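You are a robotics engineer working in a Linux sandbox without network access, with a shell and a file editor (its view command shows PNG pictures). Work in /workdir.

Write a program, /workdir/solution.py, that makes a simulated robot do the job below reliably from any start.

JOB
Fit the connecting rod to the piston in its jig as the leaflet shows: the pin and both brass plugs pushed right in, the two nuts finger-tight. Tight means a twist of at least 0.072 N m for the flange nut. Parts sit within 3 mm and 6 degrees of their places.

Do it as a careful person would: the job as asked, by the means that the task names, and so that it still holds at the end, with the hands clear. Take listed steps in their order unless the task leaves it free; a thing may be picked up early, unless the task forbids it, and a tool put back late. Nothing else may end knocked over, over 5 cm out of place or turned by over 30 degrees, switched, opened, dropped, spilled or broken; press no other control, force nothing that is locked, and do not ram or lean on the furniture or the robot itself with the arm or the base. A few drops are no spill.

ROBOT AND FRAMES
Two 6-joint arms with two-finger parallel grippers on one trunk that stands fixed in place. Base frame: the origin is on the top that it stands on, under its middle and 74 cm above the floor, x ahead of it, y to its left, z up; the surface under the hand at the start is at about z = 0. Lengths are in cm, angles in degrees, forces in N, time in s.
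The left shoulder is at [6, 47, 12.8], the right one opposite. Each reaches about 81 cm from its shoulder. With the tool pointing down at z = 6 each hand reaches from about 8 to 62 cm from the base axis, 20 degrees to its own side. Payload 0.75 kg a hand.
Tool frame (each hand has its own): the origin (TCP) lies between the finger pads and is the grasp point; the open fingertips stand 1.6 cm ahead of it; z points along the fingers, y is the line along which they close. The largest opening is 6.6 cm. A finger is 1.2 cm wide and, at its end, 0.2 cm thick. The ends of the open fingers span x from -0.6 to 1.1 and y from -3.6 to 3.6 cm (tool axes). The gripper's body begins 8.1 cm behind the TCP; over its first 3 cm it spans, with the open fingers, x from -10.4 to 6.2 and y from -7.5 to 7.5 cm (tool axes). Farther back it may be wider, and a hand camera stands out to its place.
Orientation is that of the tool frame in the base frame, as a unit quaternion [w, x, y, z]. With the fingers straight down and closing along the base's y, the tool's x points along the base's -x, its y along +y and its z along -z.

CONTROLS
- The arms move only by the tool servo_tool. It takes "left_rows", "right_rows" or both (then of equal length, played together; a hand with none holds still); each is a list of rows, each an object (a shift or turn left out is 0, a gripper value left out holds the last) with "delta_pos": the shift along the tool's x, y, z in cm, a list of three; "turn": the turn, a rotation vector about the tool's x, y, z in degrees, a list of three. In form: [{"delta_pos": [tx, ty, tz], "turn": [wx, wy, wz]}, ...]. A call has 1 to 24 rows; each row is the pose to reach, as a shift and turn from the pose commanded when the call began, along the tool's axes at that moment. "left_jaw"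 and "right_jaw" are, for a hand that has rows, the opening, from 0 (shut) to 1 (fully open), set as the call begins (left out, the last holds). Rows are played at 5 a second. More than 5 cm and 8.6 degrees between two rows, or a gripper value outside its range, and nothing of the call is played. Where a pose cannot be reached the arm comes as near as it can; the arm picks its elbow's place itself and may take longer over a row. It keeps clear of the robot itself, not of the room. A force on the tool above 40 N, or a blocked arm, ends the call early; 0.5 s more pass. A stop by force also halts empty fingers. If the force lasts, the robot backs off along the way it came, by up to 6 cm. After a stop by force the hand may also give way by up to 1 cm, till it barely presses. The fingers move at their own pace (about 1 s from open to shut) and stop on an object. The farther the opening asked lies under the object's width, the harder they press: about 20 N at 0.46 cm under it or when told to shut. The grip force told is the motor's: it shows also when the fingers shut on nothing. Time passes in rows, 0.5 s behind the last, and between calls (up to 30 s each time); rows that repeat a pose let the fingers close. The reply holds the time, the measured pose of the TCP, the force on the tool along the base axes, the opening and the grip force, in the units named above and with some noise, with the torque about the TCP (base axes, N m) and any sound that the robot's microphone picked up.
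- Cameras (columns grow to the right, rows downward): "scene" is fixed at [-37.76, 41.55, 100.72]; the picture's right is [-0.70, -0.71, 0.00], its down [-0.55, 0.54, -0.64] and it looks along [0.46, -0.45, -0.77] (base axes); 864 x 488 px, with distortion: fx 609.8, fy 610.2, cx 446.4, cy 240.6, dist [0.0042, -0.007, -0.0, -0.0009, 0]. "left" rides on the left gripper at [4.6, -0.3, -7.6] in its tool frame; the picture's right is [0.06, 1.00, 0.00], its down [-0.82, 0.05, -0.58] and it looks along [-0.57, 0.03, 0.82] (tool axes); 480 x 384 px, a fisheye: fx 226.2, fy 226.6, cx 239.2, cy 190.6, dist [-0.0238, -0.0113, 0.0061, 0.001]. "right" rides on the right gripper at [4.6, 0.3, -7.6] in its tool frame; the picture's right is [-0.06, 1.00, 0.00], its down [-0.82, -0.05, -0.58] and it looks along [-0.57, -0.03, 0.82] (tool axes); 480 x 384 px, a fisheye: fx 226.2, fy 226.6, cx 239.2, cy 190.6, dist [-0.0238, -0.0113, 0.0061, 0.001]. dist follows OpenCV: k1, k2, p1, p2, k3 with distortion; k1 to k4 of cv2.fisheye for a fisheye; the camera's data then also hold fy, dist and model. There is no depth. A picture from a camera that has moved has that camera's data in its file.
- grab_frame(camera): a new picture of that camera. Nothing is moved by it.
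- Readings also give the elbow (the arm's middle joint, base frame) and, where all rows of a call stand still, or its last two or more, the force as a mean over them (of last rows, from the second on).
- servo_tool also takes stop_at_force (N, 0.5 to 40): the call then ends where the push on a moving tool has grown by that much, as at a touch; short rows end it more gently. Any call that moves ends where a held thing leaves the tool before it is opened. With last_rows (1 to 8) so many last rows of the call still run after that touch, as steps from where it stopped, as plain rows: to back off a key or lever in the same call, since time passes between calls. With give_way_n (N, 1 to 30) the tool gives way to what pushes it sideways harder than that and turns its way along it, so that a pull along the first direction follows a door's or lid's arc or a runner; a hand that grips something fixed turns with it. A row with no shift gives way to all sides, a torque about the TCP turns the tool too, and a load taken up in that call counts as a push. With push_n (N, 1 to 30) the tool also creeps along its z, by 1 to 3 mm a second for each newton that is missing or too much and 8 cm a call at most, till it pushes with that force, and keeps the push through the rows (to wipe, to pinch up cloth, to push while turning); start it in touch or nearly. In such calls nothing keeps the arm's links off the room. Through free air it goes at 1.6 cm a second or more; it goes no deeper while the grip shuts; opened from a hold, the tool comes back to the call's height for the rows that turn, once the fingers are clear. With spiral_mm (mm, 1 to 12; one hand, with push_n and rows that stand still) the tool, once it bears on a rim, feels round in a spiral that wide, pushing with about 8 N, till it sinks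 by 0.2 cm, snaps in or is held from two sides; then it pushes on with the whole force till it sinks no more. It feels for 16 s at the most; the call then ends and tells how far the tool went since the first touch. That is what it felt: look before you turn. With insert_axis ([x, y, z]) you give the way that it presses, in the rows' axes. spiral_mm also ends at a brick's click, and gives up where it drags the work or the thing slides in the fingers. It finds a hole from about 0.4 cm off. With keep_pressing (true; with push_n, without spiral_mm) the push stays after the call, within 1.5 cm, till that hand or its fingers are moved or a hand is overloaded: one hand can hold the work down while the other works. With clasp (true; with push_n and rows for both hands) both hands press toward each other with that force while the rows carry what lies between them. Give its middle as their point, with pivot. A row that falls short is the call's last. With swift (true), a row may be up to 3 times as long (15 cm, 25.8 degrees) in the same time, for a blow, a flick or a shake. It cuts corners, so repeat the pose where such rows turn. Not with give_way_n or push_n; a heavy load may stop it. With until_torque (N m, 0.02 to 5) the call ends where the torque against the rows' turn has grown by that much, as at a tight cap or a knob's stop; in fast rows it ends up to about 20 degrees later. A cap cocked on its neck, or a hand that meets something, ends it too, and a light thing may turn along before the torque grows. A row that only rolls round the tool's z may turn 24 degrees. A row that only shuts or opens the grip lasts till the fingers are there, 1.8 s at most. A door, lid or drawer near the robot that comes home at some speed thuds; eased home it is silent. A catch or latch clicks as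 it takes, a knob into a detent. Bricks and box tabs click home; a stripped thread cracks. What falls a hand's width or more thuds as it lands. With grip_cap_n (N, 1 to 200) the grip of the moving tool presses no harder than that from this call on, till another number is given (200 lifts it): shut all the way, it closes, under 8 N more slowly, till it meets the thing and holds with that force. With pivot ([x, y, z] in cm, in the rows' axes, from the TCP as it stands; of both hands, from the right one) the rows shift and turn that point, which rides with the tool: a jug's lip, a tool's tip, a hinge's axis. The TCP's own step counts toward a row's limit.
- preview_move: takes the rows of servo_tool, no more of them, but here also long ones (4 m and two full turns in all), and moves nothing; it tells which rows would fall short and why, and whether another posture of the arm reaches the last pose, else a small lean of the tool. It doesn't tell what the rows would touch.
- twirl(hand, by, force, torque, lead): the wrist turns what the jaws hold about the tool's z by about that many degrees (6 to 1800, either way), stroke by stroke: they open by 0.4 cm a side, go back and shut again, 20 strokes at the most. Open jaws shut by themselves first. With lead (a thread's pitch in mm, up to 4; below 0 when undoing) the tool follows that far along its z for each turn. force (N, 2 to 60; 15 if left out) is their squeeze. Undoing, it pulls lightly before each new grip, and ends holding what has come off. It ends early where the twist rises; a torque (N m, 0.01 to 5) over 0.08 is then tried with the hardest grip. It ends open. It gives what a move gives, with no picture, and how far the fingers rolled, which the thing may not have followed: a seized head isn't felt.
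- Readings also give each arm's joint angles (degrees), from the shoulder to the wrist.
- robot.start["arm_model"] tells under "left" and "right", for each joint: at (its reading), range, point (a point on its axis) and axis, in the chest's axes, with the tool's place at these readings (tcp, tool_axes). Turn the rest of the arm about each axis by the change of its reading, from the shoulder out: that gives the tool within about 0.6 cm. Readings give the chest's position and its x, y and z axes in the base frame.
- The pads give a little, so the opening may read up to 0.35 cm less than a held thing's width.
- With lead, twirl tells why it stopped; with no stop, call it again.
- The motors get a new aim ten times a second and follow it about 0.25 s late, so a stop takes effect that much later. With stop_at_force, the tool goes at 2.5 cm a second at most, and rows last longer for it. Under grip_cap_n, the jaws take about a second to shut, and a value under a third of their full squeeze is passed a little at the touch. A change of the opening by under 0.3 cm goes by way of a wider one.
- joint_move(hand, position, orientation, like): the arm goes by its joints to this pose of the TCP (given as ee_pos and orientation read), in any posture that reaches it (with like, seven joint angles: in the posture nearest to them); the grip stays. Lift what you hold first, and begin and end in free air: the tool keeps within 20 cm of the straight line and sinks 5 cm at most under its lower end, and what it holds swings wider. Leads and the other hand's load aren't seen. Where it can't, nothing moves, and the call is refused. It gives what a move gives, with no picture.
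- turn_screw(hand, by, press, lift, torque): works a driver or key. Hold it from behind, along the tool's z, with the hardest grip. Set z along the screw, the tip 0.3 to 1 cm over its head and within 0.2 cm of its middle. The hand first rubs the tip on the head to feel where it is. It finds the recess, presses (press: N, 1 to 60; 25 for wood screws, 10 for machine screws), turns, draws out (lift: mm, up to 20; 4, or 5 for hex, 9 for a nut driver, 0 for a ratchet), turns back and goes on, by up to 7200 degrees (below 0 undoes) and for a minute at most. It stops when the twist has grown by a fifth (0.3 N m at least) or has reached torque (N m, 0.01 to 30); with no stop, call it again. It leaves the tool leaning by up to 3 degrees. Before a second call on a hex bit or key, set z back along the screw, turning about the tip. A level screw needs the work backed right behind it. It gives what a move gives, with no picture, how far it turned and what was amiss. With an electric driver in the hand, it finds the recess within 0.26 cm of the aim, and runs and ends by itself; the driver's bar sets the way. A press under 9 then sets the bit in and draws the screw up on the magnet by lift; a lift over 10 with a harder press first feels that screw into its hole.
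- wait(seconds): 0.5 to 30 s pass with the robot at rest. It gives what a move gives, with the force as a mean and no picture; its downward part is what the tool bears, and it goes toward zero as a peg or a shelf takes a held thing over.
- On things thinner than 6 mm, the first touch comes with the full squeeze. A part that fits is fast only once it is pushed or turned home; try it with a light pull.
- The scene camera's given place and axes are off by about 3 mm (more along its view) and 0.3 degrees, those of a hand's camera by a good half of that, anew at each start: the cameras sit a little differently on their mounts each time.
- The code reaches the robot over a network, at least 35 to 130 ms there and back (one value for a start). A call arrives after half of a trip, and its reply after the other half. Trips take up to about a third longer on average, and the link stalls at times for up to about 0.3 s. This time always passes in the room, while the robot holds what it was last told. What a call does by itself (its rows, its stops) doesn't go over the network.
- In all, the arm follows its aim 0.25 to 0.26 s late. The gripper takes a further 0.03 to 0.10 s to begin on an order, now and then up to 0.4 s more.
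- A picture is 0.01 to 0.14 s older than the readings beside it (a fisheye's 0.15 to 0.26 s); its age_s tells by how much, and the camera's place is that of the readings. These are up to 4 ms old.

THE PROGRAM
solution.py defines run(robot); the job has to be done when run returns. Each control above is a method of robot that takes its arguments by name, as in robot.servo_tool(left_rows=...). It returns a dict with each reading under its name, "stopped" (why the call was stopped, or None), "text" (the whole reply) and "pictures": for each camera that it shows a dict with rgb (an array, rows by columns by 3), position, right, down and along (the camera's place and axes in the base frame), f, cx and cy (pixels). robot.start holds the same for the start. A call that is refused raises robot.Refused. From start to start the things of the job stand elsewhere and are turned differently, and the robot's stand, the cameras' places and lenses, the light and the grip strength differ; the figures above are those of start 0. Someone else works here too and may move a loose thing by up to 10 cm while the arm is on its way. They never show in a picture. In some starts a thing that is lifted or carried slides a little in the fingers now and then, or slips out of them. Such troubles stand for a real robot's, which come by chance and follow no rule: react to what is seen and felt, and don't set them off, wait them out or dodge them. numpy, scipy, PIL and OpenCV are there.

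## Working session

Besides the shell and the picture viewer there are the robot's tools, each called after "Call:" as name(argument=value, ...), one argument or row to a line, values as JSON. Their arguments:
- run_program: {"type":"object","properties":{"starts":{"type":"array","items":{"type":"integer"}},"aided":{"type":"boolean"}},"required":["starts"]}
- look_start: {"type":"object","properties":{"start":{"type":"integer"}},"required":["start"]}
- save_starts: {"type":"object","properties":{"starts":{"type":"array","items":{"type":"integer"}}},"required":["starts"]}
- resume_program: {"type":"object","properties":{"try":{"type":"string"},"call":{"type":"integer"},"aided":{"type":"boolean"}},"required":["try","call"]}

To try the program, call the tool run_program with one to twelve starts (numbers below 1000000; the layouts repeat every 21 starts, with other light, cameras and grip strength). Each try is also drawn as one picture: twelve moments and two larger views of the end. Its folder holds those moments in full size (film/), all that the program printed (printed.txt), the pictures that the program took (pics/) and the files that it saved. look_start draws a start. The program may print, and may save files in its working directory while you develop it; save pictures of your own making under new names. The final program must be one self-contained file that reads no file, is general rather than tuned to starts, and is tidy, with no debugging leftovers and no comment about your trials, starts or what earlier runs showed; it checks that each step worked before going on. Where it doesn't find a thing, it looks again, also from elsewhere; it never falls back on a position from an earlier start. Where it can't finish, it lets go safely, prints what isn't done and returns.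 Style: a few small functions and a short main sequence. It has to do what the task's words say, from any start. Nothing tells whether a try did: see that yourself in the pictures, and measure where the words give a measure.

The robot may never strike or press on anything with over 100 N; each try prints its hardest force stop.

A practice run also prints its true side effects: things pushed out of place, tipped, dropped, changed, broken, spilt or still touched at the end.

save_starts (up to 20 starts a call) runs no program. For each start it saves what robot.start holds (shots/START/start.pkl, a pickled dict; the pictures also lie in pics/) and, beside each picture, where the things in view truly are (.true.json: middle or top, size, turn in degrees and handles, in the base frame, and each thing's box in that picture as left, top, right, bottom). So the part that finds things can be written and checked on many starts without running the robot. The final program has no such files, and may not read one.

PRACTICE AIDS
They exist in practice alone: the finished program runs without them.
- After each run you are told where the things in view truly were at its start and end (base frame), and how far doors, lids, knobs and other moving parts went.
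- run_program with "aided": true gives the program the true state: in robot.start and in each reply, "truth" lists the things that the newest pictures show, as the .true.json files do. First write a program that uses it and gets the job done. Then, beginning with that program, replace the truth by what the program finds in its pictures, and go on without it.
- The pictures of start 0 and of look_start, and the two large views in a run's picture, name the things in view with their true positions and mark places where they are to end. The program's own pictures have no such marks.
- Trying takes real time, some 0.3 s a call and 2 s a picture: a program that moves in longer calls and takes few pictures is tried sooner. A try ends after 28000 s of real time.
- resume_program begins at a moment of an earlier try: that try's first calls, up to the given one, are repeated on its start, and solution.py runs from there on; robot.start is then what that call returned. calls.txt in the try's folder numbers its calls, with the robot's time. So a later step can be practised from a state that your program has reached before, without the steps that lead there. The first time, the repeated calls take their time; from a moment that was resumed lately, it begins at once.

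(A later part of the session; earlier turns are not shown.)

Call:
run_program(
  starts=[13,19,0,1,2,3],
  aided=true,
)

```text
start 13: the program ran to its end; ended at 2145 s after 1054 calls; force stops 0; side effects: none; picture: runs/037_start13/film.png
truly, at the start (base frame, cm): connecting rod middle [21.8, 18.3, 9.0], turned -88.0 degrees; gudgeon pin middle [13.4, 29.0, 0.8], turned -104.0 degrees; pin plug middle [7.7, 13.3, 0.7], turned 97.0 degrees; pin plug middle [3.4, 34.5, 0.7], turned 129.0 degrees; rod shell middle [2.7, -32.1, 0.8], turned 68.0 degrees; setting mandrel middle [15.9, -30.0, 1.7], turned 21.0 degrees; rod cap middle [12.1, -16.6, 1.1], turned -42.0 degrees; flange nut middle [-1.0, -27.1, 0.5], turned 152.0 degrees; flange nut middle [14.9, -25.6, 0.5], turned -89.0 degrees; leaflet middle [39.3, -20.7, 13.3], turned -87.0 degrees; mandrel holder middle [21.0, -24.0, 1.1], turned -90.0 degrees; nut holder middle [9.0, -29.0, 0.9], turned -90.0 degrees; blue bench bin middle [59.0, 47.0, 3.8], turned -87.0 degrees; rod holder middle [21.8, 18.3, 6.1], turned -88.0 degrees; pin holder middle [8.0, 26.0, 1.1], turned -90.0 degrees
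truly, at the end (base frame, cm): connecting rod middle [16.0, 0.0, 13.3], turned -90.0 degrees; pin plug middle [16.0, 1.8, 7.2], turned 90.0 degrees; pin plug middle [16.0, -1.8, 7.2], turned -90.0 degrees; setting mandrel middle [16.0, 0.0, 17.2], turned 90.0 degrees; rod cap middle [16.1, 0.0, 18.3], turned 89.0 degrees; flange nut middle [18.6, 0.0, 19.9], turned 45.0 degrees; flange nut middle [13.5, 0.0, 19.9], turned 43.0 degrees; leaflet middle [39.3, -20.7, 13.3], turned -87.0 degrees; mandrel holder middle [21.0, -24.0, 1.1], turned -90.0 degrees; nut holder middle [9.0, -29.0, 0.9], turned -90.0 degrees; rod holder middle [21.6, 18.7, 6.1], turned -88.0 degrees; pin holder middle [8.0, 26.1, 1.1], turned -90.0 degrees; blue bench bin middle [59.0, 47.0, 3.8], turned -87.0 degrees

start 19: the program ran to its end; ended at 1607 s after 820 calls; force stops 0; side effects: none; picture: runs/037_start19/film.png
truly, at the start (base frame, cm): connecting rod middle [29.8, 20.0, 9.0], turned -59.0 degrees; gudgeon pin middle [7.9, 19.1, 0.8], turned 93.0 degrees; pin plug middle [3.3, 11.7, 0.7], turned 79.0 degrees; pin plug middle [4.2, 35.4, 0.7], turned 74.0 degrees; rod shell middle [3.8, -13.7, 0.8], turned 121.0 degrees; setting mandrel middle [29.2, -13.1, 1.7], turned 67.0 degrees; rod cap middle [33.1, -27.3, 1.1], turned 49.0 degrees; flange nut middle [1.1, -27.3, 0.5], turned -161.0 degrees; flange nut middle [12.4, -23.9, 1.7], turned 173.0 degrees; mandrel holder middle [21.0, -24.0, 1.1], turned -90.0 degrees; leaflet middle [54.7, -13.5, 13.3], turned -108.0 degrees; blue bench bin middle [59.0, 47.0, 3.8], turned -87.0 degrees; nut holder middle [11.6, -20.9, 0.9], turned -118.0 degrees; piston middle [16.0, 0.0, 7.1], turned -90.0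 degrees; rod holder middle [29.8, 20.0, 6.1], turned -59.0 degrees
truly, at the end (base frame, cm): connecting rod middle [16.0, 0.0, 13.3], turned -90.0 degrees; pin plug middle [16.0, 1.7, 7.2], turned 90.0 degrees; pin plug middle [16.0, -1.9, 7.2], turned -90.0 degrees; setting mandrel middle [16.0, 0.0, 17.2], turned -91.0 degrees; rod cap middle [16.0, 0.0, 18.3], turned 89.0 degrees; flange nut middle [18.5, 0.0, 19.9], turned 137.0 degrees; flange nut middle [13.4, 0.0, 19.9], turned -71.0 degrees; mandrel holder middle [21.0, -24.0, 1.1], turned -90.0 degrees; rod holder middle [29.5, 20.4, 6.1], turned -59.0 degrees; nut holder middle [11.6, -20.9, 0.9], turned -118.0 degrees; blue bench bin middle [59.0, 47.0, 3.8], turned -87.0 degrees; pin holder middle [11.7, 18.7, 1.1], turned -87.0 degrees

start 0: the program ran to its end; ended at 811 s after 321 calls; force stops 0; side effects: none; picture: runs/037_start0/film.png
truly, at the start (base frame, cm): connecting rod middle [30.3, 6.1, 9.0], turned -74.0 degrees; gudgeon pin middle [2.8, 20.1, 0.8], turned -11.0 degrees; pin plug middle [9.9, 5.4, 0.7], turned 93.0 degrees; pin plug middle [11.5, 32.6, 0.7], turned 94.0 degrees; rod shell middle [17.4, 7.5, 0.8], turned 124.0 degrees; setting mandrel middle [17.0, -35.0, 1.7], turned -5.0 degrees; rod cap middle [13.5, -19.4, 1.1], turned -42.0 degrees; flange nut middle [2.8, -18.1, 0.5], turned 156.0 degrees; flange nut middle [20.1, -43.4, 0.5], turned -81.0 degrees; leaflet middle [41.9, -36.0, 13.3], turned -82.0 degrees; mandrel holder middle [22.1, -32.6, 1.1], turned -72.0 degrees; nut holder middle [9.0, -34.0, 0.9], turned -90.0 degrees; blue bench bin middle [59.0, 42.0, 3.8], turned -87.0 degrees; pin holder middle [15.6, 21.7,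 1.1], turned -73.0 degrees; piston middle [16.0, -5.0, 7.1], turned -90.0 degrees
truly, at the end (base frame, cm): connecting rod middle [16.0, -5.0, 13.3], turned 90.0 degrees; gudgeon pin middle [16.0, -1.9, 7.2], turned -89.0 degrees; pin plug middle [9.9, 5.4, 0.7], turned 93.0 degrees; pin plug middle [11.5, 32.6, 0.7], turned 94.0 degrees; rod shell middle [17.4, 7.5, 0.8], turned 124.0 degrees; setting mandrel middle [17.0, -35.0, 1.7], turned -5.0 degrees; rod cap middle [13.5, -19.4, 1.1], turned -42.0 degrees; flange nut middle [2.8, -18.1, 0.5], turned 156.0 degrees; flange nut middle [20.1, -43.4, 0.5], turned -81.0 degrees; leaflet middle [41.9, -36.0, 13.3], turned -82.0 degrees; mandrel holder middle [22.1, -32.6, 1.1], turned -72.0 degrees; nut holder middle [9.0, -34.0, 0.9], turned -90.0 degrees; pin holder middle [15.6, 21.7, 1.1], turned -73.0 degrees; blue bench bin middle [59.0, 42.0, 3.8], turned -87.0 degrees
Stopped because the pin is not to be found. Not done: pin, plug, plug, rod shell, mandrel, rod cap, nut, nut

start 1: the program ran to its end; ended at 1924 s after 999 calls; force stops 0; side effects: none; picture: runs/037_start1/film.png
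truly, at the start (base frame, cm): connecting rod middle [8.6, -23.7, 9.0], turned 69.0 degrees; gudgeon pin middle [26.5, -33.4, 1.5], turned 164.0 degrees; pin plug middle [20.9, -20.2, 0.7], turned -173.0 degrees; pin plug middle [22.4, -40.8, 1.4], turned -41.0 degrees; rod shell middle [1.4, 18.3, 0.8], turned -136.0 degrees; setting mandrel middle [6.0, 26.2, 1.7], turned -113.0 degrees; rod cap middle [32.7, 9.7, 1.1], turned -51.0 degrees; flange nut middle [28.5, 21.5, 0.5], turned -33.0 degrees; flange nut middle [29.9, 25.3, 0.5], turned -97.0 degrees; piston middle [14.0, -10.0, 7.1], turned 90.0 degrees; nut holder middle [21.0, 19.0, 0.9], turned 90.0 degrees; mandrel holder middle [9.0, 14.0, 1.1], turned 90.0 degrees; rod holder middle [8.6, -23.7, 6.1], turned 69.0 degrees; pin holder middle [24.9, -36.3, 1.1], turned 53.0 degrees
truly, at the end (base frame, cm): connecting rod middle [14.0, -10.0, 13.3], turned 90.0 degrees; pin plug middle [14.0, -8.2, 7.2], turned 90.0 degrees; pin plug middle [14.0, -11.8, 7.2], turned -90.0 degrees; setting mandrel middle [14.0, -10.0, 17.2], turned 90.0 degrees; rod cap middle [14.0, -10.0, 18.3], turned -90.0 degrees; flange nut middle [11.4, -10.0, 19.9], turned 71.0 degrees; flange nut middle [16.5, -10.0, 19.9], turned 114.0 degrees; pin holder middle [24.5, -36.5, 1.1], turned 51.0 degrees; rod holder middle [8.5, -24.2, 6.1], turned 69.0 degrees; nut holder middle [21.0, 19.0, 0.9], turned 90.0 degrees

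start 2: the program ran to its end; ended at 455 s after 156 calls; force stops 0; side effects: none; picture: runs/037_start2/film.png
truly, at the start (base frame, cm): connecting rod middle [-0.7, -26.0, 9.0], turned 115.0 degrees; gudgeon pin middle [29.4, -35.7, 0.8], turned -173.0 degrees; pin plug middle [28.5, -26.4, 0.7], turned -56.0 degrees; pin plug middle [31.7, -40.5, 0.7], turned 78.0 degrees; rod shell middle [9.7, -5.3, 1.8], turned -46.0 degrees; setting mandrel middle [19.9, -5.9, 2.7], turned 120.0 degrees; rod cap middle [21.3, 8.0, 1.1], turned -16.0 degrees; flange nut middle [30.8, 19.1, 0.5], turned -147.0 degrees; flange nut middle [15.0, 25.8, 0.5], turned 99.0 degrees; pin holder middle [22.0, -36.0, 1.1], turned 90.0 degrees; piston middle [14.0, -10.0, 7.1], turned 90.0 degrees; rod holder middle [-0.7, -26.0, 6.1], turned 115.0 degrees; nut holder middle [21.0, 19.0, 0.9], turned 90.0 degrees
truly, at the end (base frame, cm): connecting rod middle [12.9, -12.1, 14.1], turned -80.0 degrees; gudgeon pin middle [29.4, -35.7, 0.8], turned -173.0 degrees; pin plug middle [28.5, -26.4, 0.7], turned -56.0 degrees; pin plug middle [31.7, -40.5, 0.7], turned 78.0 degrees; rod shell middle [9.7, -5.3, 1.8], turned -46.0 degrees; setting mandrel middle [19.9, -5.9, 2.7], turned 120.0 degrees; rod cap middle [21.3, 8.0, 1.1], turned -16.0 degrees; flange nut middle [30.8, 19.1, 0.5], turned -147.0 degrees; flange nut middle [15.0, 25.8, 0.5], turned 99.0 degrees; pin holder middle [22.0, -36.0, 1.1], turned 90.0 degrees; nut holder middle [21.0, 19.0, 0.9], turned 90.0 degrees
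Stopped because the connecting rod is not to be found. Not done: connecting rod, pin, plug, plug, rod shell, mandrel, rod cap, nut, nut

start 3: the program ran to its end; ended at 1421 s after 773 calls; force stops 0; side effects: none; picture: runs/037_start3/film.png
truly, at the start (base frame, cm): connecting rod middle [22.9, 19.1, 9.0], turned -51.0 degrees; gudgeon pin middle [5.6, 24.6, 0.8], turned -88.0 degrees; pin plug middle [1.5, 17.6, 0.7], turned 107.0 degrees; pin plug middle [3.5, 34.0, 0.7], turned -147.0 degrees; rod shell middle [21.3, -11.7, 0.8], turned 52.0 degrees; setting mandrel middle [0.6, -18.4, 1.7], turned -157.0 degrees; rod cap middle [32.3, -6.1, 1.1], turned 177.0 degrees; flange nut middle [9.9, -19.2, 0.5], turned -29.0 degrees; flange nut middle [1.5, -25.2, 0.5], turned 124.0 degrees; rod holder middle [22.9, 19.1, 6.1], turned -51.0 degrees; leaflet middle [51.2, -21.1, 13.3], turned -98.0 degrees; piston middle [16.0, 0.0, 7.1], turned -90.0 degrees; mandrel holder middle [21.0, -24.0, 1.1], turned -90.0 degrees; pin holder middle [9.6, 24.7, 1.1], turned -87.0 degrees; nut holder middle [9.0, -29.0, 0.9], turned -90.0 degrees
truly, at the end (base frame, cm): connecting rod middle [16.0, 0.0, 13.3], turned -90.0 degrees; pin plug middle [16.0, 1.8, 7.2], turned 90.0 degrees; pin plug middle [16.0, -1.8, 7.2], turned -90.0 degrees; setting mandrel middle [16.0, -0.1, 17.2], turned -90.0 degrees; rod cap middle [16.0, 0.0, 18.3], turned -91.0 degrees; flange nut middle [13.5, 0.0, 19.9], turned 104.0 degrees; flange nut middle [18.6, 0.0, 19.9], turned 129.0 degrees; mandrel holder middle [21.0, -24.0, 1.1], turned -90.0 degrees; nut holder middle [9.0, -29.0, 0.9], turned -90.0 degrees; rod holder middle [22.6, 19.4,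 6.1], turned -51.0 degrees; pin holder middle [9.6, 24.7, 1.1], turned -87.0 degrees; leaflet middle [51.2, -21.1, 13.3], turned -98.0 degrees; blue bench bin middle [59.0, 47.0, 3.8], turned -87.0 degrees
```

```bash
cd /workdir && cat src/j_handling.py src/i_finding.py
```

```text
# ---------------------------------------------------------------- choosing a grip

UP, TIP = np.array([0, 0, 1.0]), np.array([0.315, 0, 1.6])
PLAY, EMPTY, STEEPEST = 0.9, 0.45, -0.47
DETOUR, UNFIT, SAG = 10, 150, 0.06
FEELERS = ((0, 0), (0.1, 0), (-0.1, 0), (0, 0.1), (0, -0.1), (0, 0), (0.2, 0), (-0.2, 0), (0, 0))


@dataclass
class Seat:
    """Where a part is to go along a way. It is free, and it is let go, so far short of there."""
    pose: np.ndarray
    way: np.ndarray
    free: float
    release: float
    slack: float = 0.25     # by which it may stop short of that
    cost: float = 0
    roll: float = None      # that the wrist should have there
    on_bench: bool = False

    def short(self, distance):
        return at(*(-distance * self.way)) @ self.pose


def bench_seat(T):
    return Seat(T, -UP, 2, 0.1, np.inf, on_bench=True)


def best_seat(station, arm, hold, seats):
    """The seat that an arm serves best with the tool at hold in the part's frame, and the cost of it."""
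    def cost(seat):
        tool = seat.short(seat.release) @ hold
        twist = 0 if seat.roll is None else abs(arm.joints_for(tool)[5] - seat.roll) / 30
        return seat.cost + twist + station.room.cost(arm, tool) + arm.strain(seat.short(seat.free + 1) @ hold)
    return min([(cost(seat), seat) for seat in seats], key=RANK)


def grips_at(room, arms, part, T, grips):
    """The ways to take a part that lies at T, the cheapest first: cost, arm, grip and tool pose."""
    tools = [(grip, T @ turn @ grip.pose) for grip, turn in product(grips, part.turns)]
    options = [(grip.cost + room.grip_cost(arm, tool, grip.width + PLAY), arm, grip, tool)
               for grip, tool in tools if tool[2, 2] < STEEPEST for arm in arms]
    return sorted([option for option in options if option[0] < np.inf], key=RANK)


def free_places(station, part):
    """Poses on bare bench, the nearest to the jig first."""
    bare = cv2.erode(np.uint8(station.bench & (station.heights < 0.5) & ~around(np.zeros(2), 11)), disc(part.size[0] / 2 + 2.5))
    places = sorted(GRID[::14, ::14][bare[::14, ::14] > 0], key=lambda place: norm((place - station.jig[:2, 3]) * [1, 2]))
    return [at(*place) @ Rz(yaw) for place in places[:30:3] for yaw in AROUND]


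class Planner:
    """Chooses how to take a part: for its seat at once, or to lay it on the bench first so that it is taken better."""

    def __init__(self, station, part, seats):
        self.arms, self.part, self.seats = station.arms, part, seats
        self.room, self.places = Room(station.heights, station.exact), free_places(station, part)
        costs = {(arm, grip): best_seat(station, arm, grip.pose, seats)[0] for arm, grip in product(self.arms, part.grips)}
        self.seat_costs = {key: cost - min(costs.values()) for key, cost in costs.items() if cost < np.inf}

    def choose(self, room, T, ranks):
        """The cost, arm, grip and tool pose of the best way to take the part from T, and the seats to bring it to.

        On the way it may be put down in its lays of so many ranks.
        """
        options = [(cost + seat_cost, *pick, self.seats) for (arm, grip), seat_cost in self.seat_costs.items()
                   for cost, *pick in grips_at(room, [arm], self.part, T, [grip])]
        best = min([(UNFIT, None, None, None, None), *options], key=RANK)
        picks = grips_at(room, self.arms, self.part, T, self.part.spare + self.part.grips) if ranks and best[0] > DETOUR else []
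        for rank, (cost, arm, grip, tool) in product(range(ranks), picks):
            if cost + DETOUR * (rank + 1) + 2 < best[0]:
                onward, seat = self.best_place(arm, grip, rank)
                best = min(best, (cost + DETOUR + onward, arm, grip, tool, [seat]), key=RANK)
        return best

    @lru_cache(maxsize=500)
    def best_place(self, arm, grip, rank):
        """Where a grip best puts the part down in a lay of a rank: the cost from there on, and the seat."""
        best = (np.inf, None)
        for (k, lay), turn in product(enumerate(self.part.lays[rank]), self.part.turns):
            for n, place in enumerate(self.places if (lay @ turn @ grip.pose)[2, 2] < STEEPEST else []):
                if best[0] > DETOUR * rank + 2:
                    cost = self.room.grip_cost(arm, at(z=0.1) @ place @ lay @ turn @ grip.pose, grip.width + PLAY)
                    if cost + DETOUR * rank < min(best[0], UNFIT):
                        best = min(best, (cost + self.onward(n, rank, k if rank else 0), bench_seat(place @ lay @ turn)), key=RANK)
        return best

    @lru_cache(maxsize=2000)
    def onward(self, n, rank, k):
        return self.choose(self.room, self.places[n] @ self.part.lays[rank][k], rank)[0]


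# ---------------------------------------------------------------- taking and placing

class Load:
    """A part in a hand."""

    def __init__(self, arm, part, grip, pose):
        self.arm, self.part, self.grip, self.pose = arm, part, grip, pose
        self.origin, self.sure = arm.tool @ pose, False

    @property
    def points(self):
        return apply(self.pose, self.part.shape.points[::4])

    def measure(self):
        """See how the part really sits between the fingers, where it may have slid. Gives the picture."""
        picture = self.arm.look()
        if self.arm.gap < EMPTY:
            raise Trouble(f"the {self.part.name} has slipped out")
        tool, shape = picture.tool, self.part.shape
        poses = [tool @ at(*TIP) @ Ry(angle) @ at(*-TIP) @ self.pose for angle in range(-18, 19, 2)]
        slid = search([picture], shape, poses, lattice(-1.1, 1.1, 0, 0, -0.5, 1, 0.08) @ tool[:3, :3].T)[:3]
        fits = [fit([picture], shape, T, [0.1, 0.02, 0.1, 0.3, 2, 0.5], (4, 3, 2, 2, 2), axes=tool)[:2]
                for T in [tool @ self.pose, *slid]]
        T, score = max([(fits[0][0], 1.15 * fits[0][1]), *fits[1:]], key=itemgetter(1))
        note("in hand", self.part.name, self.arm.gap, np.array([[s, *six(at(*-TIP) @ inv(tool) @ F @ inv(self.pose) @ at(*TIP))[::2]] for F, s in fits[:2]]).ravel(), T is fits[0][0])
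        self.sure = score > 0.3
        if self.sure:
            self.pose = inv(tool) @ T
        return picture


def take(station, part, T, arm, grip, tool):
    """Take a part that was seen at T, with a last look from just above it."""
    station.leads.append((part, T[:3, 3]))
    station.go(arm, tool @ at(z=-LIFT), grip.width + PLAY, hold=2)
    merit, seen = match([arm.look()], part, [T], lattice(-1.2, 1.2, -1.2, 1.2, 0, 0, 0.05),
                        [0.3, 0.3, 0.05, 1, 1, 4], 1, station.others(part))
    note("last look", part.name, merit, seen[:3, 3] - T[:3, 3], six(seen @ inv(T))[3:])
    if merit < FAINT:
        raise Trouble(f"the {part.name} is no longer there")
    aim, outward = seen @ inv(T) @ tool, arm.outward(T)
    way = unit(tool[:3, 2] - 1.5 * (1 - norm(outward)) * UP)
    arm.shunned.append(tool)
    arm.settle(at(*(-2.2 * way)) @ aim, TIP, way, 0.1, 4)
    arm.advance(aim, TIP, way, 7)
    if norm(apply(aim, TIP) - apply(arm.tool, TIP)) < 0.45:
        arm.grip(0)
    miss = six(at(*-TIP) @ inv(arm.tool) @ aim @ at(*TIP))
    note("gripped", part.name, arm.gap, miss)
    if abs(arm.gap - grip.width) > 0.35:
        let_go(station, arm, grip.width + PLAY)
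        raise Trouble(f"the {part.name} was not gripped well")
    arm.shunned.pop()
    station.load = Load(arm, part, grip, at(*TIP) @ pose(miss * [1, 0, 1, 0, 1, 0]) @ at(*-TIP) @ inv(grip.pose))
    station.set_known(**{part.name: []})
    station.forget(part, T)
    arm.move(at(*((LIFT + 1) * UP + 3 * outward)) @ arm.aim, 1.5, 2)
    station.load.measure()


def let_go(station, arm, gap):
    arm.grip(gap)
    station.load = None
    arm.move(arm.aim @ at(z=-LIFT), 1.5, 2)


def put_down(station):
    """Let the load go on the bench and put it on the map."""
    load = station.load
    points = apply(load.arm.tool, load.points)
    station.leads.append((load.part, points.mean(0)))
    if load.arm.gap > EMPTY:
        np.maximum.at(station.carved, cells(points), points[:, 2].max())
        station.set_known()
    let_go(station, load.arm, load.grip.width + PLAY)


def jig_offset(station, picture, bore):
    """The small correction of poses by which the jig lies where a picture shows it; for the bore, the piston's turn too."""
    load, jig = station.load, station.jig
    others = station.known[ROD.name] + (moved(picture.tool @ load.pose, load.part.shape.solids) if load else [])
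    starts = [jig, *search([picture], JIG, [jig], lattice(*[-0.6, 0.6] * 3, 0.18), others)]
    T, score, _ = max([fit([picture], JIG, T, [1, 1, 1, 0.15, 0.15, 0.15], (6, 4, 3, 2, 2), others) for T in starts], key=itemgetter(1))
    note("jig offset", score, apply(T @ inv(jig), picture.tool[:3, 3]) - picture.tool[:3, 3])
    if bore:
        turned = search([picture], PISTON, [T @ Rz(yaw) for yaw in range(-4, 5)], np.zeros((1, 3)), others)[0]
        turned, sure, _ = fit([picture], PISTON, turned, [0.005] * 3 + [0.02, 0.02, 2], (2, 2), others)
        note("piston", sure, six(inv(T) @ turned)[5])
        T = turned if sure > 0.3 else T
    return T @ inv(jig) if score > 0.35 else at()


def insert(station, seats):
    """Bring the load to the best of some seats, trying a little to each side where it meets a rim.

    Gives that seat, and the pose that the part has reached.
    """
    load, arm = station.load, station.load.arm
    cost, seat = best_seat(station, arm, inv(load.pose), seats)
    way = seat.way @ seat.pose[:3, :3]
    nose = way * (load.part.shape.points @ way).max()
    for attempt, offset in enumerate(FEELERS):
        if best_seat(station, arm, inv(load.pose), [seat])[0] > min(cost + 8, 60):
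            raise Trouble(f"the {load.part.name} is not held so that it can be fitted")
        if attempt == 0:
            station.go(arm, seat.short(seat.free + 1.5) @ inv(load.pose))
        arm.move(seat.short(seat.free + 0.5) @ inv(load.pose), 1, 2)
        picture, bore = load.measure(), seat.way[2] == 0
        if not (load.sure or seat.on_bench):
            raise Trouble(f"the {load.part.name} is not seen well in the fingers")
        sideways = picture.tool[:3, 1]
        shift = at(*(offset[0] * np.cross(seat.way, sideways) + offset[1] * sideways + bore * SAG * UP))
        shift = shift if seat.on_bench else shift @ jig_offset(station, picture, bore)
        point, goal = apply(load.pose, nose), shift @ seat.short(seat.release)
        arm.settle(shift @ seat.short(seat.free) @ inv(load.pose), point, seat.way, 0.06 if seat.slack < 2 else 0.3, 6)
        start = arm.aim
        missing = arm.advance(goal @ inv(load.pose), point, seat.way)
        note("inserted", load.part.name, missing, offset, apply(inv(shift @ seat.pose) @ arm.tool, (-0.17, 0, 1.6)), apply(inv(shift @ seat.pose) @ arm.tool @ load.pose, (0, 0, 0)))
        if missing < seat.slack * (1 + attempt / 16):
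            return seat, at(*(-missing * seat.way)) @ goal
        arm.move(at(*-seat.way) @ start, 1)
    raise Trouble(f"the {load.part.name} does not go in")


def lay_aside(station):
    """Lay what a hand holds on the bench, or else put it back where it was taken."""
    load = station.load
    if load.arm.gap > EMPTY:
        seats = [bench_seat(place @ lay @ turn) for place in free_places(station, load.part)[::2]
                 for lays in load.part.lays for lay in lays for turn in load.part.turns
                 if (lay @ turn @ inv(load.pose))[2, 2] < STEEPEST]
        insert(station, seats or [Seat(load.origin, -UP, LIFT, 0.1, 0.4, on_bench=True)])
    put_down(station)


# ---------------------------------------------------------------- finding parts

RIVALS = {PLUG: NUT, NUT: PLUG}
FAINT, DOUBTFUL, SURE = 0.12, 0.17, 0.26


def stripes(pictures, T):
    """How far the shading of a pin at T runs along it, as that of a polished cylinder does (0 to 1)."""
    sums = np.zeros(2)
    for picture in pictures:
        ends = picture.pixels(apply(T, [(-1.5, 0, 0), (1.5, 0, 0)]))
        inside = cv2.erode(picture.silhouette(PIN.shape, T), np.ones((7, 7))) > 0
        (c, s), (gx, gy) = unit(ends[1] - ends[0]), (g[inside] for g in picture.gradients())
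        sums += norm(gx * s - gy * c, axis=1).sum(), (norm(gx * c + gy * s, axis=1) + 0.5).sum()
    return min(sums[0] / (4 * sums[1] + 1), 1)


def spot(station, pictures, part, place):
    """The likeliest part of a kind within 12 cm of a place: its merit and its pose."""
    i, j = cells(place)
    grid, best = GRID[max(i - 48, 0):i + 48, max(j - 48, 0):j + 48], (0, None)
    found = patches(plan_view(pictures, grid), grid, part.size, part.colour, 24 if part is PIN else 4)
    for score, patch in found + [(1, at(*place))]:
        if best[0] < SURE and score > 0.12:
            merit, T = recognise(pictures, part, patch[:3, 3])
            merit *= 1.2 * np.sqrt(stripes(pictures, T)) if part is PIN else 1
            rival = recognise(pictures, RIVALS[part], patch[:3, 3])[0] if part in RIVALS else 0
            note("spot", part.name, score, merit, rival, six(T))
            if rival > max(merit, DOUBTFUL):
                station.leads.append((RIVALS[part], T[:3, 3]))
            else:
                best = max(best, (merit, T), key=RANK)
    return best


def likely_places(station, part):
    """Where the survey suggests that a part lies. The pin hardly stands out, so its holder is a clue too."""
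    found = patches(station.plan, GRID, part.size, GLEAM if part is PIN else part.colour, 6)
    if part is PIN:
        found[1:1] = patches(station.plan[::2, ::2], GRID[::2, ::2], (17.6, 4.8), WHITE, 1)
    return [T[:3, 3] for _, T in found]


def locate(station, part):
    """The pose of a loose part and close pictures of it. The bench is surveyed anew where it is not found."""
    for attempt in range(3):
        if attempt:
            station.survey()
            station.map()
        leads = [place for kind, place in station.leads[::-1] if kind is part]
        station.leads = [lead for lead in station.leads if lead[0] is not part and not attempt]
        best, visited = (DOUBTFUL, None, None), []
        for place in leads[:2] + likely_places(station, part):
            if (best[0] < SURE and all(norm(place[:2] - other[:2]) > 1.5 for _, other in station.leads)
                    and all(norm(place[:2] - other[:2]) > 5 for other in visited)):
                note("look for", part.name, place)
                visited.append(place)
                pictures = station.inspect([*place[:2], 1], (17, 22, 28))
                if len(pictures) > 1:
                    best = max(best, (*spot(station, pictures, part, place), pictures), key=RANK)
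        if best[2]:
            return best[1:]
    raise Lost(f"the {part.name} is not to be found")


def examine(station, part, T):
    """Look at a part that should be about at T among the known things: its merit, its pose and the pictures."""
    pictures = station.inspect(T[:3, 3], (17, 22, 28), 2)
    if not pictures:
        raise Trouble(f"there is no view of the {part.name}")
    merit, found = match(pictures, part, tilts(part, T, 12), lattice(*[-0.8, 0.8] * 3, 0.1), [0.3] * 3 + [8] * 3, 3,
                         station.others(part))
    note("examine", part.name, merit, six(inv(T) @ found))
    return merit, found, pictures


def find(station, part, sources):
    """The pose of a part and close pictures of it: at one of some likely poses, or else on the bench."""
    for source in sources:
        merit, T, pictures = examine(station, part, source)
        if merit > DOUBTFUL:
            return T, pictures
    station.set_known(**{part.name: []})
    return locate(station, part)
```

```bash
cd /workdir && cat src/g_parts.py src/h_station.py src/d_arm.py
```

```text
# ---------------------------------------------------------------- the parts

STEEL, DARK = ((0.18, 0.13, 0.03), (0.06, 0.06, 0.24)), ((0.2, 0.11, -0.3), (0.06, 0.06, 0.4))
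BRASS, COPPER = ((0.3, -0.42, -0.05), (0.13, 0.24, 0.7)), ((0.53, -0.16, -0.2), (0.14, 0.13, 0.7))
ORANGE, BEIGE = ((0.78, -0.58, -0.2), (0.15, 0.2, 0.7)), ((0.19, 0.05, 0.1), (0.05, 0.045, 0.4))
GREY, WHITE = ((0.16, 0.12, -0.1), (0.05, 0.05, 0.35)), ((0.19, 0.11, 0.33), (0.07, 0.06, 0.3))
GLEAM = ((0.18, 0.13, 0.1), (0.06, 0.06, 0.6))
HALVES, ROLLS, AROUND = [Rz(0), Rz(180)], [Rx(a) for a in range(0, 360, 20)], range(0, 360, 30)


class Grip:
    """A way to hold a part: the fingertips reach beyond a point and close along the part's y, turned by across."""

    def __init__(self, point, across, lean, width, reach=0.0, cost=0.0, roll=0):
        self.pose = at(*point) @ Rx(roll) @ Rz(across) @ Ry(180 - lean) @ at(-0.315, 0, reach - 1.6)
        self.width, self.cost = width, cost


@dataclass(eq=False)
class Part:
    name: str
    shape: Shape
    colour: tuple
    size: tuple     # of the patch that it makes from above
    lays: list      # its poses on the bench: those it can be used from, then those that need one turn more each
    turns: list     # the turns that leave it as it is
    grips: list     # for fitting it
    spare: list     # for laying it elsewhere


ROD = Part("connecting rod", Shape(rod_solids()), DARK, (12, 2),
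           [[at(z=0.95) @ Ry(90) @ at(z=4)], [at(z=2.86) @ Rx(74.3) @ at(z=4)]], HALVES,
           [Grip((0, 0, -2.3), 90, 0, 1.9), Grip((0, 0, -3.1), 90, 0, 1.9, cost=1),
            *[Grip((0, 0, -5.3), 0, lean, 1.33, 0.6, cost=8) for lean in (50, -40)],
            *[Grip((0, 0, -2.4), 90, lean, 1.9, cost=8) for lean in (24, -24)]],
           [Grip((0, 0, -4.3), 0, lean, 1.4, 0.6) for lean in (65, 90, 115)]
           + [Grip((0, 0, -2.4), 90, lean, 1.9, 0.3) for lean in (50, -50, 75, -75)])
PIN = Part("pin", spindle((0.44, -2), (0.71, -2), (0.815, -1.89), (0.815, 1.89), (0.71, 2), (0.44, 2), (0.44, -2), ends=False),
           STEEL, (4, 1.6), [[at(z=0.8)]], [half @ roll for half in HALVES for roll in ROLLS],
           [Grip((-1, 0, -0.32), 0, 40, 1.55), Grip((-1.05, 0, -0.38), 0, 31, 1.55, cost=1)],
           [Grip((0, 0, 0), 0, lean, 1.55, 0.4) for lean in (0, 25)])
PLUG = Part("plug", spindle((0.64, -1), (0.8, -0.83), (0.8, -0.22), (0.42, -0.22), (0.42, 1)),
            BRASS, (1.6, 1.4), [[at(z=0.68) @ Ry(20), at(z=0.8)], [at(z=1) @ Ry(-90)]], ROLLS,
            [Grip((-0.99, 0, -0.53), 0, 40, 1.5), Grip((-1.04, 0, -0.47), 0, 31, 1.5, cost=1)],
            [Grip((-0.57, 0, 0), 0, lean + 20, 1.5, 0.35) for lean in AROUND]
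            + [Grip((-0.5, 0, 0), 0, lean, 1.5, 0.05, cost=3) for lean in range(-150, -29, 10)]
            + [Grip((0.5, 0, 0), 0, lean, 0.8, 0.1, cost=5) for lean in (0, -10, -20, -160, -170, 180)])
SHELL = Part("rod shell", Shape(moved(Ry(90), [arc(1.4, 1.55, -0.95, 0.95, -90, 90)]), 0.15), COPPER, (2.6, 1.9),
             [[at(z=1.55), at(z=1.55) @ Rx(60) @ at(y=-0.4)], [at(z=0.95) @ Ry(90) @ at(z=0.8)], [Rx(180)]], HALVES,
             [Grip((0, side * 0.85, -1.25), 90, lean, 1.85, cost=abs(lean) / 8) for side in (1, -1) for lean in (0, 15, -15)],
             [Grip((0, 0, -1.4), 90, lean, 1.85, 0.4) for lean in AROUND]
             + [Grip((0, 0, 0), 0, lean, 3, 0.85, 4, roll) for lean in range(-40, 51, 10) for roll in (0, 15, -15)]
             + [Grip((0, 0, -0.6), 0, lean, 3, cost=4) for lean in (140, -130, 160, -160)])
MANDREL = Part("mandrel", spindle((1.7, -1.4), (1.7, -1.15), (1.4, -1.15), (1.4, 1.15), (1.7, 1.15), (1.7, 1.4)),
               ORANGE, (3.1, 2.8), [[at(z=1.7)], [at(z=1.4) @ Ry(90)]], PIN.turns,
               [Grip((0, 0, -0.6), 90, 0, 2.75)], [Grip((0, 0, 0), 0, lean, 3.35, 0.7) for lean in (50, -40)])
CAP = Part("rod cap", Shape(cap_solids(), 0.2), DARK, (6.6, 1.9),
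           [[at()], [at(0, 1.1, 3.5) @ Rx(90)], [at(-1.1, 0, 0.92) @ Ry(90), at(z=2.25) @ Rx(180)]], HALVES,
           [Grip((0, 0, 1), 90, lean, 1.85, cost=abs(lean) / 8) for lean in (0, 20, -20)],
           [Grip((0, y * np.sign(lean), 1.1), 90, lean, 1.85, 0.4) for y in (0.3, 2) for lean in (40, -40, 50)]
           + [Grip((0, 2.1 * np.sign(lean), 1.1), 90, lean, 1.85, 0.4) for lean in (-130, 140)]
           + [Grip((0, -2.6, 1.12), 0, lean, 2.25, 0.4, roll=90) for lean in (40, -40, 50, -50, 70, -70)])
NUT = Part("nut", Shape([lathe([(0.84, 0), (0.84, 0.13)]), lathe([(0.75, 0.13), (0.75, 1)], 6),
                         lathe([(0.43, -0.01), (0.43, 1.01)], 12)], 0.15), BRASS, (1.6, 1.4),
           [[at(), at(z=0.25) @ Ry(15)], [at(z=0.72) @ Ry(95) @ at(z=-0.5) @ Rz(30)], [at(z=1) @ Rx(180)]],
           [Rz(a) for a in range(0, 360, 60)], [Grip((-0.2, 0, 0.3), 0, 0, 1.3)],
           [Grip((0, 0, 0.25 + abs(lean) / 150), across, lean, width, cost=abs(lean) / 20 + across / 30)
            for across, width in ((0, 1.3), (90, 1.4)) for lean in (20, -20, 35, -35, 50, -50)]
           + [Grip((0, 0, 0.1), across, lean, 1.6, 0.3, cost=3) for across in (0, 90) for lean in range(45, 316, 15)])


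def colour_share(pictures, part, T):
    """How well the part's silhouette at T is filled with its colour, and set off by it from its surroundings."""
    shares = []
    for picture in pictures:
        inside, alike = picture.silhouette(part.shape, T), likeness(picture.tones(), part.colour)
        rim = cv2.dilate(inside, np.ones((9, 9))) - cv2.dilate(inside, np.ones((3, 3)))
        within, beside = (alike[(mask > 0) & np.isfinite(alike)] for mask in (inside, rim))
        shares.append(within.sum() / (len(within) + 2 * beside.sum() + 1))
    return np.mean(shares)


def match(pictures, part, poses, shifts, spread, count=1, others=(), axes=at()):
    """The best fit of a part from some poses and shifts: its merit and its pose."""
    fits = [fit(pictures, part.shape, T, spread, (4, 3, 2, 2), others, axes)
            for T in search(pictures, part.shape, poses, shifts, others)[:count]]
    return max([(score * np.sqrt(colour_share(pictures, part, T)), T) for T, score, _ in fits], key=RANK)


def tilts(part, T, *angles):
    """A part's pose, and that pose tilted in eight directions."""
    middle = at(*apply(T, part.shape.points.mean(0)))
    return [T] + [middle @ Rz(way) @ Ry(angle) @ Rz(-way) @ inv(middle) @ T for angle, way in product(angles, range(0, 360, 45))]


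def recognise(pictures, part, place):
    """How a part would have to lie near a place to look as it does in the pictures: the merit and the pose."""
    shifts, level = lattice(-1.1, 1.1, -1.1, 1.1, -0.1, 1.5, 0.1), [0.3, 0.3, 0.3, 0.5, 0.5, 10]
    yaws = np.arange(0, 360, min(20, 60 / part.size[0]))
    flat = max([match(pictures, part, [at(*place[:2]) @ Rz(yaw) @ lay for yaw in yaws], shifts, level, 2)
                for lay in sum(part.lays, [])], key=RANK)
    merit, T = match(pictures, part, tilts(part, flat[1], 20, 40), lattice(*[-0.4, 0.4] * 3, 0.1), [0.3] * 3 + [10] * 3, 3)
    return max(flat, (0.9 * merit, T), key=RANK)


# ---------------------------------------------------------------- the work station

FEET = (((0, 0), 6, 4), ((6, 47), 12, 1.5), ((6, -47), 12, 1.5), ((-7, 47), 9, 8), ((-7, -47), 9, 8))
JIG_VIEWS = ((90, 45, 34), (125, 55, 30), (60, 60, 29), (90, 68, 27), (105, 50, 29), (75, 50, 29))


class Station:
    """Both arms and what they have seen."""

    def __init__(self, robot):
        self.arms, self.refused = [Arm(robot, "left"), Arm(robot, "right")], robot.Refused
        self.room, self.busy, self.surveys = Room(tops([]), tops([])), None, 0
        self.pictures, self.known, self.leads, self.load = [], {}, [], None
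        self.unfitted = [ROD, PIN, PLUG, PLUG, SHELL, MANDREL, CAP, NUT, NUT]

    def go(self, arm, T, gap=None, hold=0):
        """Take an arm to T, the other one being out of its way."""
        if self.busy not in (None, arm):
            self.park(self.busy)
        self.busy = arm
        points = [hand_points(arm.gap), self.load.points if self.load else hand_points(gap or 0)]
        try:
            path = [arm.aim, *self.room.route(arm, T, np.vstack(points))]
            arm.follow(path[1:] + [T] * hold, gap)
        except Trouble:
            arm.shunned.append(T)
            raise
        arm.trail.append(path)

    def park(self, arm):
        """Take an arm aside; where no way leads there, it first goes back the way that it came."""
        try:
            self.go(arm, at(26, 47 * arm.side, 33) @ DOWN)
        except Trouble:
            if not arm.trail:
                raise
            arm.follow(arm.trail.pop()[::-1])
            self.park(arm)
        self.busy, arm.trail = None, []

    def look(self, arm, T):
        self.go(arm, T, OPEN, hold=2)
        return arm.look()

    def survey(self):
        """Look over the whole bench, each time from somewhat other places."""
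        turn = (0, 25, -25)[self.surveys % 3]
        self.surveys += 1
        self.pictures = [self.look(arm, at(x, y * arm.side, 31) @ Rz(turn) @ DOWN @ Ry(lean)) for arm in self.arms
                         for x, y, lean in ((24, 40, 0), (27, 22, 0), (17, 15, 0), (6, 23, 12))]

    def map(self):
        """Turn the survey into a view from above and the heights of all things."""
        heights = carve(self.pictures)
        rim = cv2.convexHull(cv2.findNonZero(np.uint8(heights == 0)))
        self.bench = cv2.erode(cv2.fillConvexPoly(np.zeros_like(heights), rim, 1), disc(1), borderValue=0) > 0
        heights *= self.bench
        for foot, radius, height in FEET:
            heights[around(foot, radius)] = np.minimum(heights, height)[around(foot, radius)]
            self.bench &= ~around(foot, radius - 1) | (heights == 0)
        self.bench &= heights < 28
        self.plan = plan_view(self.pictures, GRID) * self.bench[..., None]
        self.carved = heights
        self.set_known()

    def set_known(self, **solids):
        """Put the exact heights of known things in the place of the carved ones."""
        self.known.update(solids)
        self.exact = tops(sum(self.known.values(), []))
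        near = cv2.dilate(self.exact, disc(1.5)) > 0
        self.heights = np.where(self.exact > 0, self.exact, np.minimum(self.carved, np.where(near, 3.5, 28)))
        self.room = Room(np.maximum(self.heights, 2), self.exact)

    def room_about(self, pictures, part, T):
        """What close pictures show to stand round a part."""
        seen = carve(pictures, (part.shape, T))
        self.carved = np.minimum(self.carved, np.maximum(seen, 2))
        self.set_known()
        near = around(T[:3, 3], 8) & (self.exact == 0)
        return Room(np.where(near, np.minimum(seen, np.maximum(self.heights, 3.5)), self.heights),
                    tops(self.others(part)), apply(T, part.shape.points)[:, 2].min())

    def others(self, part):
        """The known solids that may hide a part."""
        return [solid for name, solids in self.known.items() if name != part.name for solid in solids]

    def forget(self, part, T):
        """Strike a part that has been taken off the map."""
        self.plan[cv2.dilate(tops(moved(at(z=1) @ T, part.shape.solids)), disc(1)) > 0] = 0
        self.leads = [lead for lead in self.leads if norm(lead[1][:2] - T[:2, 3]) > 2]

    def calibrate(self):
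        """Find the jig, and by it the errors of both arms."""
        for arm in self.arms:
            arm.mount = find_mount([picture for picture in self.pictures if picture.arm is arm])
        self.map()
        guesses = [T @ Rz(yaw) for _, T in patches(self.plan, GRID, (13.2, 13.2), BEIGE, 3) for yaw in range(0, 180, 15)]
        self.calibration = None
        for arm, overview in zip(self.arms, self.pictures[2::4]):
            rough = sight([overview], JIG, guesses, 4)[0]
            rough = at(*rough[:2, 3]) @ Rz(heading(rough[:, 0]) % 180)
            self.calibration = self.calibration or Calibration(self.arms, rough)
            poses = [view([*rough[:2, 3], 9], -azimuth * arm.side, *rest) for azimuth, *rest in JIG_VIEWS]
            for T in [T for T in poses if self.room.cost(arm, T, hand_points(OPEN)) < 10][:4]:
                self.pictures.append(self.look(arm, T))
                self.calibration.add(self.pictures[-1], *sight(self.pictures[-1:], JIG, [rough], 1))
        self.jig = self.calibration.refine(self.pictures)
        self.known["jig"] = moved(self.jig, JIG.solids)
        self.map()

    def find_holder(self):
        """Gives the pose that the rod has in its holder."""
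        fits = []
        for _, T in patches(self.plan, GRID, (9.6, 9), GREY, 3):
            pictures = sorted(self.pictures, key=lambda picture: norm(picture.pixels(T[:3, 3]) - picture.centre))[:3]
            fits.append(sight(pictures, HOLDER, [T @ at(z=13) @ Rz(yaw) for yaw in range(0, 180, 15)], 3, [1, 1, 0.1, 0.3, 0.3, 5]))
        note("holder", [(score, six(T)) for T, score, _ in fits])
        T = max(fits, key=itemgetter(1))[0]
        self.set_known(holder=moved(T, HOLDER.solids), **{ROD.name: moved(T, ROD.shape.solids)})
        return T

    def inspect(self, target, distances, count=3):
        """Pictures of a target from several sides, by the arm that gets there best."""
        views = {arm: self.room.views(arm, target, distances, count) for arm in self.arms}
        arm = min(self.arms, key=lambda arm: sum(min(cost, 30) for cost, _ in views[arm]) - 3 * (arm is self.busy))
        note("views", arm.name, np.array([cost for cost, _ in views[arm]]))
        pictures = []
        for cost, T in views[arm]:
            with suppress(Trouble):
                pictures += [self.look(arm, T)] if cost < 25 else []
        return pictures


# ---------------------------------------------------------------- arms

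LOWEST, HIGHEST = np.array([-170, -100, 24, -165, 10, -170]), np.array([170, 67, 176, 165, 123, 170])
UPPER_ARM, FOREARM, HAND, OPEN = np.hypot(6, 30), 30.0, 19.97, 6.6
UNDERSIDE = lattice(13, 33, -3.3, 3.3, -3.3, -3.3, 2.5)
RUN_UP = np.array([0.9, 1.5, 1.1, 0.8, 0.8, 0.8])
MOUNTS = {"left": pose([4.6, -0.3, -7.6, -28.05, -26.51, 83.67]), "right": pose([4.6, 0.3, -7.6, -26.87, -28.5, 90.25])}


def forward(q):
    """The tool's pose seen from the shoulder."""
    return (Rz(q[0]) @ Ry(q[1]) @ at(6, 0, 30) @ Ry(q[2] - 90) @ at(FOREARM)
            @ Rx(q[3]) @ Ry(q[4]) @ Rx(q[5]) @ at(HAND) @ Ry(90))


def inverse(T):
    """The joint angles for a tool pose seen from the shoulder; the arm is stretched if it is too far."""
    x, y, z = T[:3, 3] - HAND * T[:3, 2]
    d = np.clip(norm([x, y, z]), 2, UPPER_ARM + FOREARM - 1e-6)
    waist, rise = heading((x, y)), heading((np.hypot(x, y), z))
    upper = rise + np.degrees(np.arccos((UPPER_ARM ** 2 + d * d - FOREARM ** 2) / (2 * UPPER_ARM * d)))
    fore = rise - np.degrees(np.arccos((FOREARM ** 2 + d * d - UPPER_ARM ** 2) / (2 * FOREARM * d)))
    shoulder = heading((6, 30)) - upper
    M = Ry(fore) @ Rz(-waist) @ T @ Ry(-90)
    return np.array([waist, shoulder, 90 - fore - shoulder, heading((-M[2, 0], M[1, 0])),
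                     np.degrees(np.arccos(np.clip(M[0, 0], -1, 1))), heading((M[0, 2], M[0, 1]))])


class Arm:
    """One arm, moved in true poses: its readings are corrected by what it has seen of the jig."""

    def __init__(self, robot, name):
        self.robot, self.name, self.side = robot, name, 1 if name == "left" else -1
        self.shoulder, self.mount = at(6, 47 * self.side, 12.79), MOUNTS[name]
        self.error, self.shunned, self.trail = np.zeros(12), [], []
        self.reply = robot.start
        self.sent = self.reading

    @property
    def reading(self):
        w, x, y, z = self.reply[self.name + "_orientation"]
        return pose([*self.reply[self.name + "_ee_pos"], *Rotation.from_quat([x, y, z, w]).as_rotvec(degrees=True)])

    @property
    def joints(self):
        return inverse(inv(self.shoulder) @ self.reading)

    @property
    def gap(self):
        return self.reply[self.name + "_gripper_width"]

    @property
    def tool(self):
        return self.tool_at(self.joints)

    def tool_at(self, q):
        return self.shoulder @ pose(self.error[6:]) @ forward(q + self.error[:6])

    def joints_for(self, T):
        return inverse(inv(self.shoulder @ pose(self.error[6:])) @ T) - self.error[:6]

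    def body(self, T, points):
        """Where some points of the hand lie with the tool at T, and the underside of the forearm."""
        q = self.joints_for(T)
        forearm = self.shoulder @ Rz(q[0]) @ Ry(q[1]) @ at(6, 0, 30) @ Ry(q[2] - 90)
        return np.vstack([apply(T, points), apply(forearm, UNDERSIDE)])

    def drawn_in(self, T):
        """The pose with the arm raised and drawn in, its waist and wrist being turned as for T."""
        q = self.joints_for(T)
        return self.tool_at(np.array([q[0], -19, 91, 0, 109, q[5]]))

    def outward(self, T):
        """A level step away from the arm's own foot: 1 long for a pose close to it, 0 for one clear of it."""
        offset = (T - self.shoulder)[:3, 3] * [1, 1, 0]
        return unit(offset) * np.clip((15.5 - norm(offset)) / 2, 0, 1)

    def strain(self, T):
        """How near a pose is to the arm's limits, or to a pose that has failed; infinite where it is out of reach."""
        q, wrist = self.joints_for(T), (T[:3, 3] - HAND * T[:3, 2] - self.shoulder[:3, 3])[:2]
        slack = np.minimum(q - LOWEST, HIGHEST - q)
        if slack.min() < 0 or norm(wrist) < 13:
            return np.inf
        failures = sum(norm((T - S)[:3] * [8, 8, 8, 1]) < 2.5 for S in self.shunned)
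        across_trunk = 0.4 * max(-self.side * T[1, 3] - 10, 0) + 3 * max(-wrist[0], 0) * (abs(wrist[1]) > 42)
        return (np.maximum([15, 15, 20, 15, 12, 15] - slack, 0) ** 2).sum() / 50 + across_trunk + 20 * failures

    @property
    def aim(self):
        """The true pose that the last command stands for."""
        return self.tool_at(inverse(inv(self.shoulder) @ self.sent))

    def play(self, steps, gap=None, **options):
        """Play shifts and turns from the last command as rows. Tells whether a twist that was waited for has come."""
        if gap is not None:
            options[self.name + "_jaw"] = float(np.clip(gap / OPEN, 0, 1))
        options[self.name + "_rows"] = [{"delta_pos": list(d[:3]), "turn": list(d[3:])} for d in steps]
        self.reply = self.robot.servo_tool(**options)
        done = not self.reply["stopped"] and "out of reach" not in self.reply["text"]
        self.sent = self.sent @ pose(steps[-1]) if done else self.reading
        if not done and "until_torque" not in options:
            raise Trouble(f"the {self.name} arm was stopped: {self.reply['stopped'] or 'out of reach'}")
        return not done

    def follow(self, path, gap=None, **options):
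        commands = [self.sent] + [self.shoulder @ forward(self.joints_for(T)) for T in path]
        rows = [T for a, b in zip(commands, commands[1:]) for T in line(a, b, 4.8)]
        return any(self.play([six(inv(self.sent) @ T) for T in rows[first:first + 24]], gap, **options)
                   for first in range(0, len(rows), 24))

    def roll(self, angle, **options):
        angles = [*np.linspace(0, angle, int(abs(angle) / 22) + 2)[1:], angle]
        return self.play([[0, 0, 0, 0, 0, float(a)] for a in angles], **options)

    def move(self, T, step=3.0, hold=1, **options):
        return self.follow(line(self.aim, T, step) + [T] * hold, **options)

    def swing(self, start, end):
        """Poses from start to end along which every joint turns evenly."""
        a, b = self.joints_for(start), self.joints_for(end)
        coarse = [self.tool_at(q) for q in np.linspace(a, b, 9)]
        steps = np.array([six(inv(A) @ B) for A, B in zip(coarse, coarse[1:])])
        count = int(8 * max(norm(steps[:, :3], axis=1).max() / 4, norm(steps[:, 3:], axis=1).max() / 8)) + 1
        return [self.tool_at(q) for q in np.linspace(a, b, count + 1)[1:]]

    def settle(self, T, point, way, tolerance=0.07, tries=5):
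        """Come precisely to T, judged at a point of the tool, ready to go on along a way.

        Friction leaves each joint short of its aim, but alike after a like run-up: the miss is learned and made up for.
        """
        aim, centre = T, at(*point)
        trend = self.joints_for(at(*way) @ T) - self.joints_for(T)
        run_up = np.clip(1.2 * trend, -5, 5) + np.sign(trend) * RUN_UP
        for attempt in range(tries):
            q = self.joints_for(aim)
            path = [self.tool_at(q - run_up * part) for part in (1, 1, 0.7, 0.4, 0.2, 0.08, 0, 0, 0)]
            self.follow(line(self.aim, path[0]) + path[1:])
            miss = six(inv(self.tool @ centre) @ T @ centre)
            shift = T[:3, :3] @ miss[:3]
            note("settle", shift, miss[3:])
            if shift[2] < -1.1:
                raise Trouble(f"the {self.name} arm rests on something")
            if norm(np.cross(shift, way)) < tolerance and abs(shift @ way) < 0.25 and norm(miss[3:]) < 0.8:
                return
            aim = aim @ centre @ pose(miss * (0.7 if attempt else 1)) @ inv(centre)

    def advance(self, T, point, way, force=9):
        """Go straight on in small steps till a point of the tool is as far along the way as at T, or meets a force.

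        Gives the distance that is still missing.
        """
        start, origin = self.aim, apply(self.tool, point)
        distance, asked, done, push = (apply(T, point) - origin) @ way, 0, 0, 0
        while distance - done > 0.06 and push < force and asked - done < 1.6:
            asked += np.clip(0.6 * (distance - done), 0.1, 0.55 if push < 5 else 0.25)
            self.move(at(*(asked * way)) @ start, 0.3)
            done, push = (apply(self.tool, point) - origin) @ way, -way @ self.reply[self.name + "_force"]
            note("advance", asked, apply(T, point) - apply(self.tool, point), self.reply[self.name + "_force"])
        return distance - done

    def grip(self, gap, **options):
        self.follow([self.aim] * 3, gap, **options)

    def look(self):
        return Picture(self.robot.grab_frame(camera=self.name)["pictures"][self.name], self)
```

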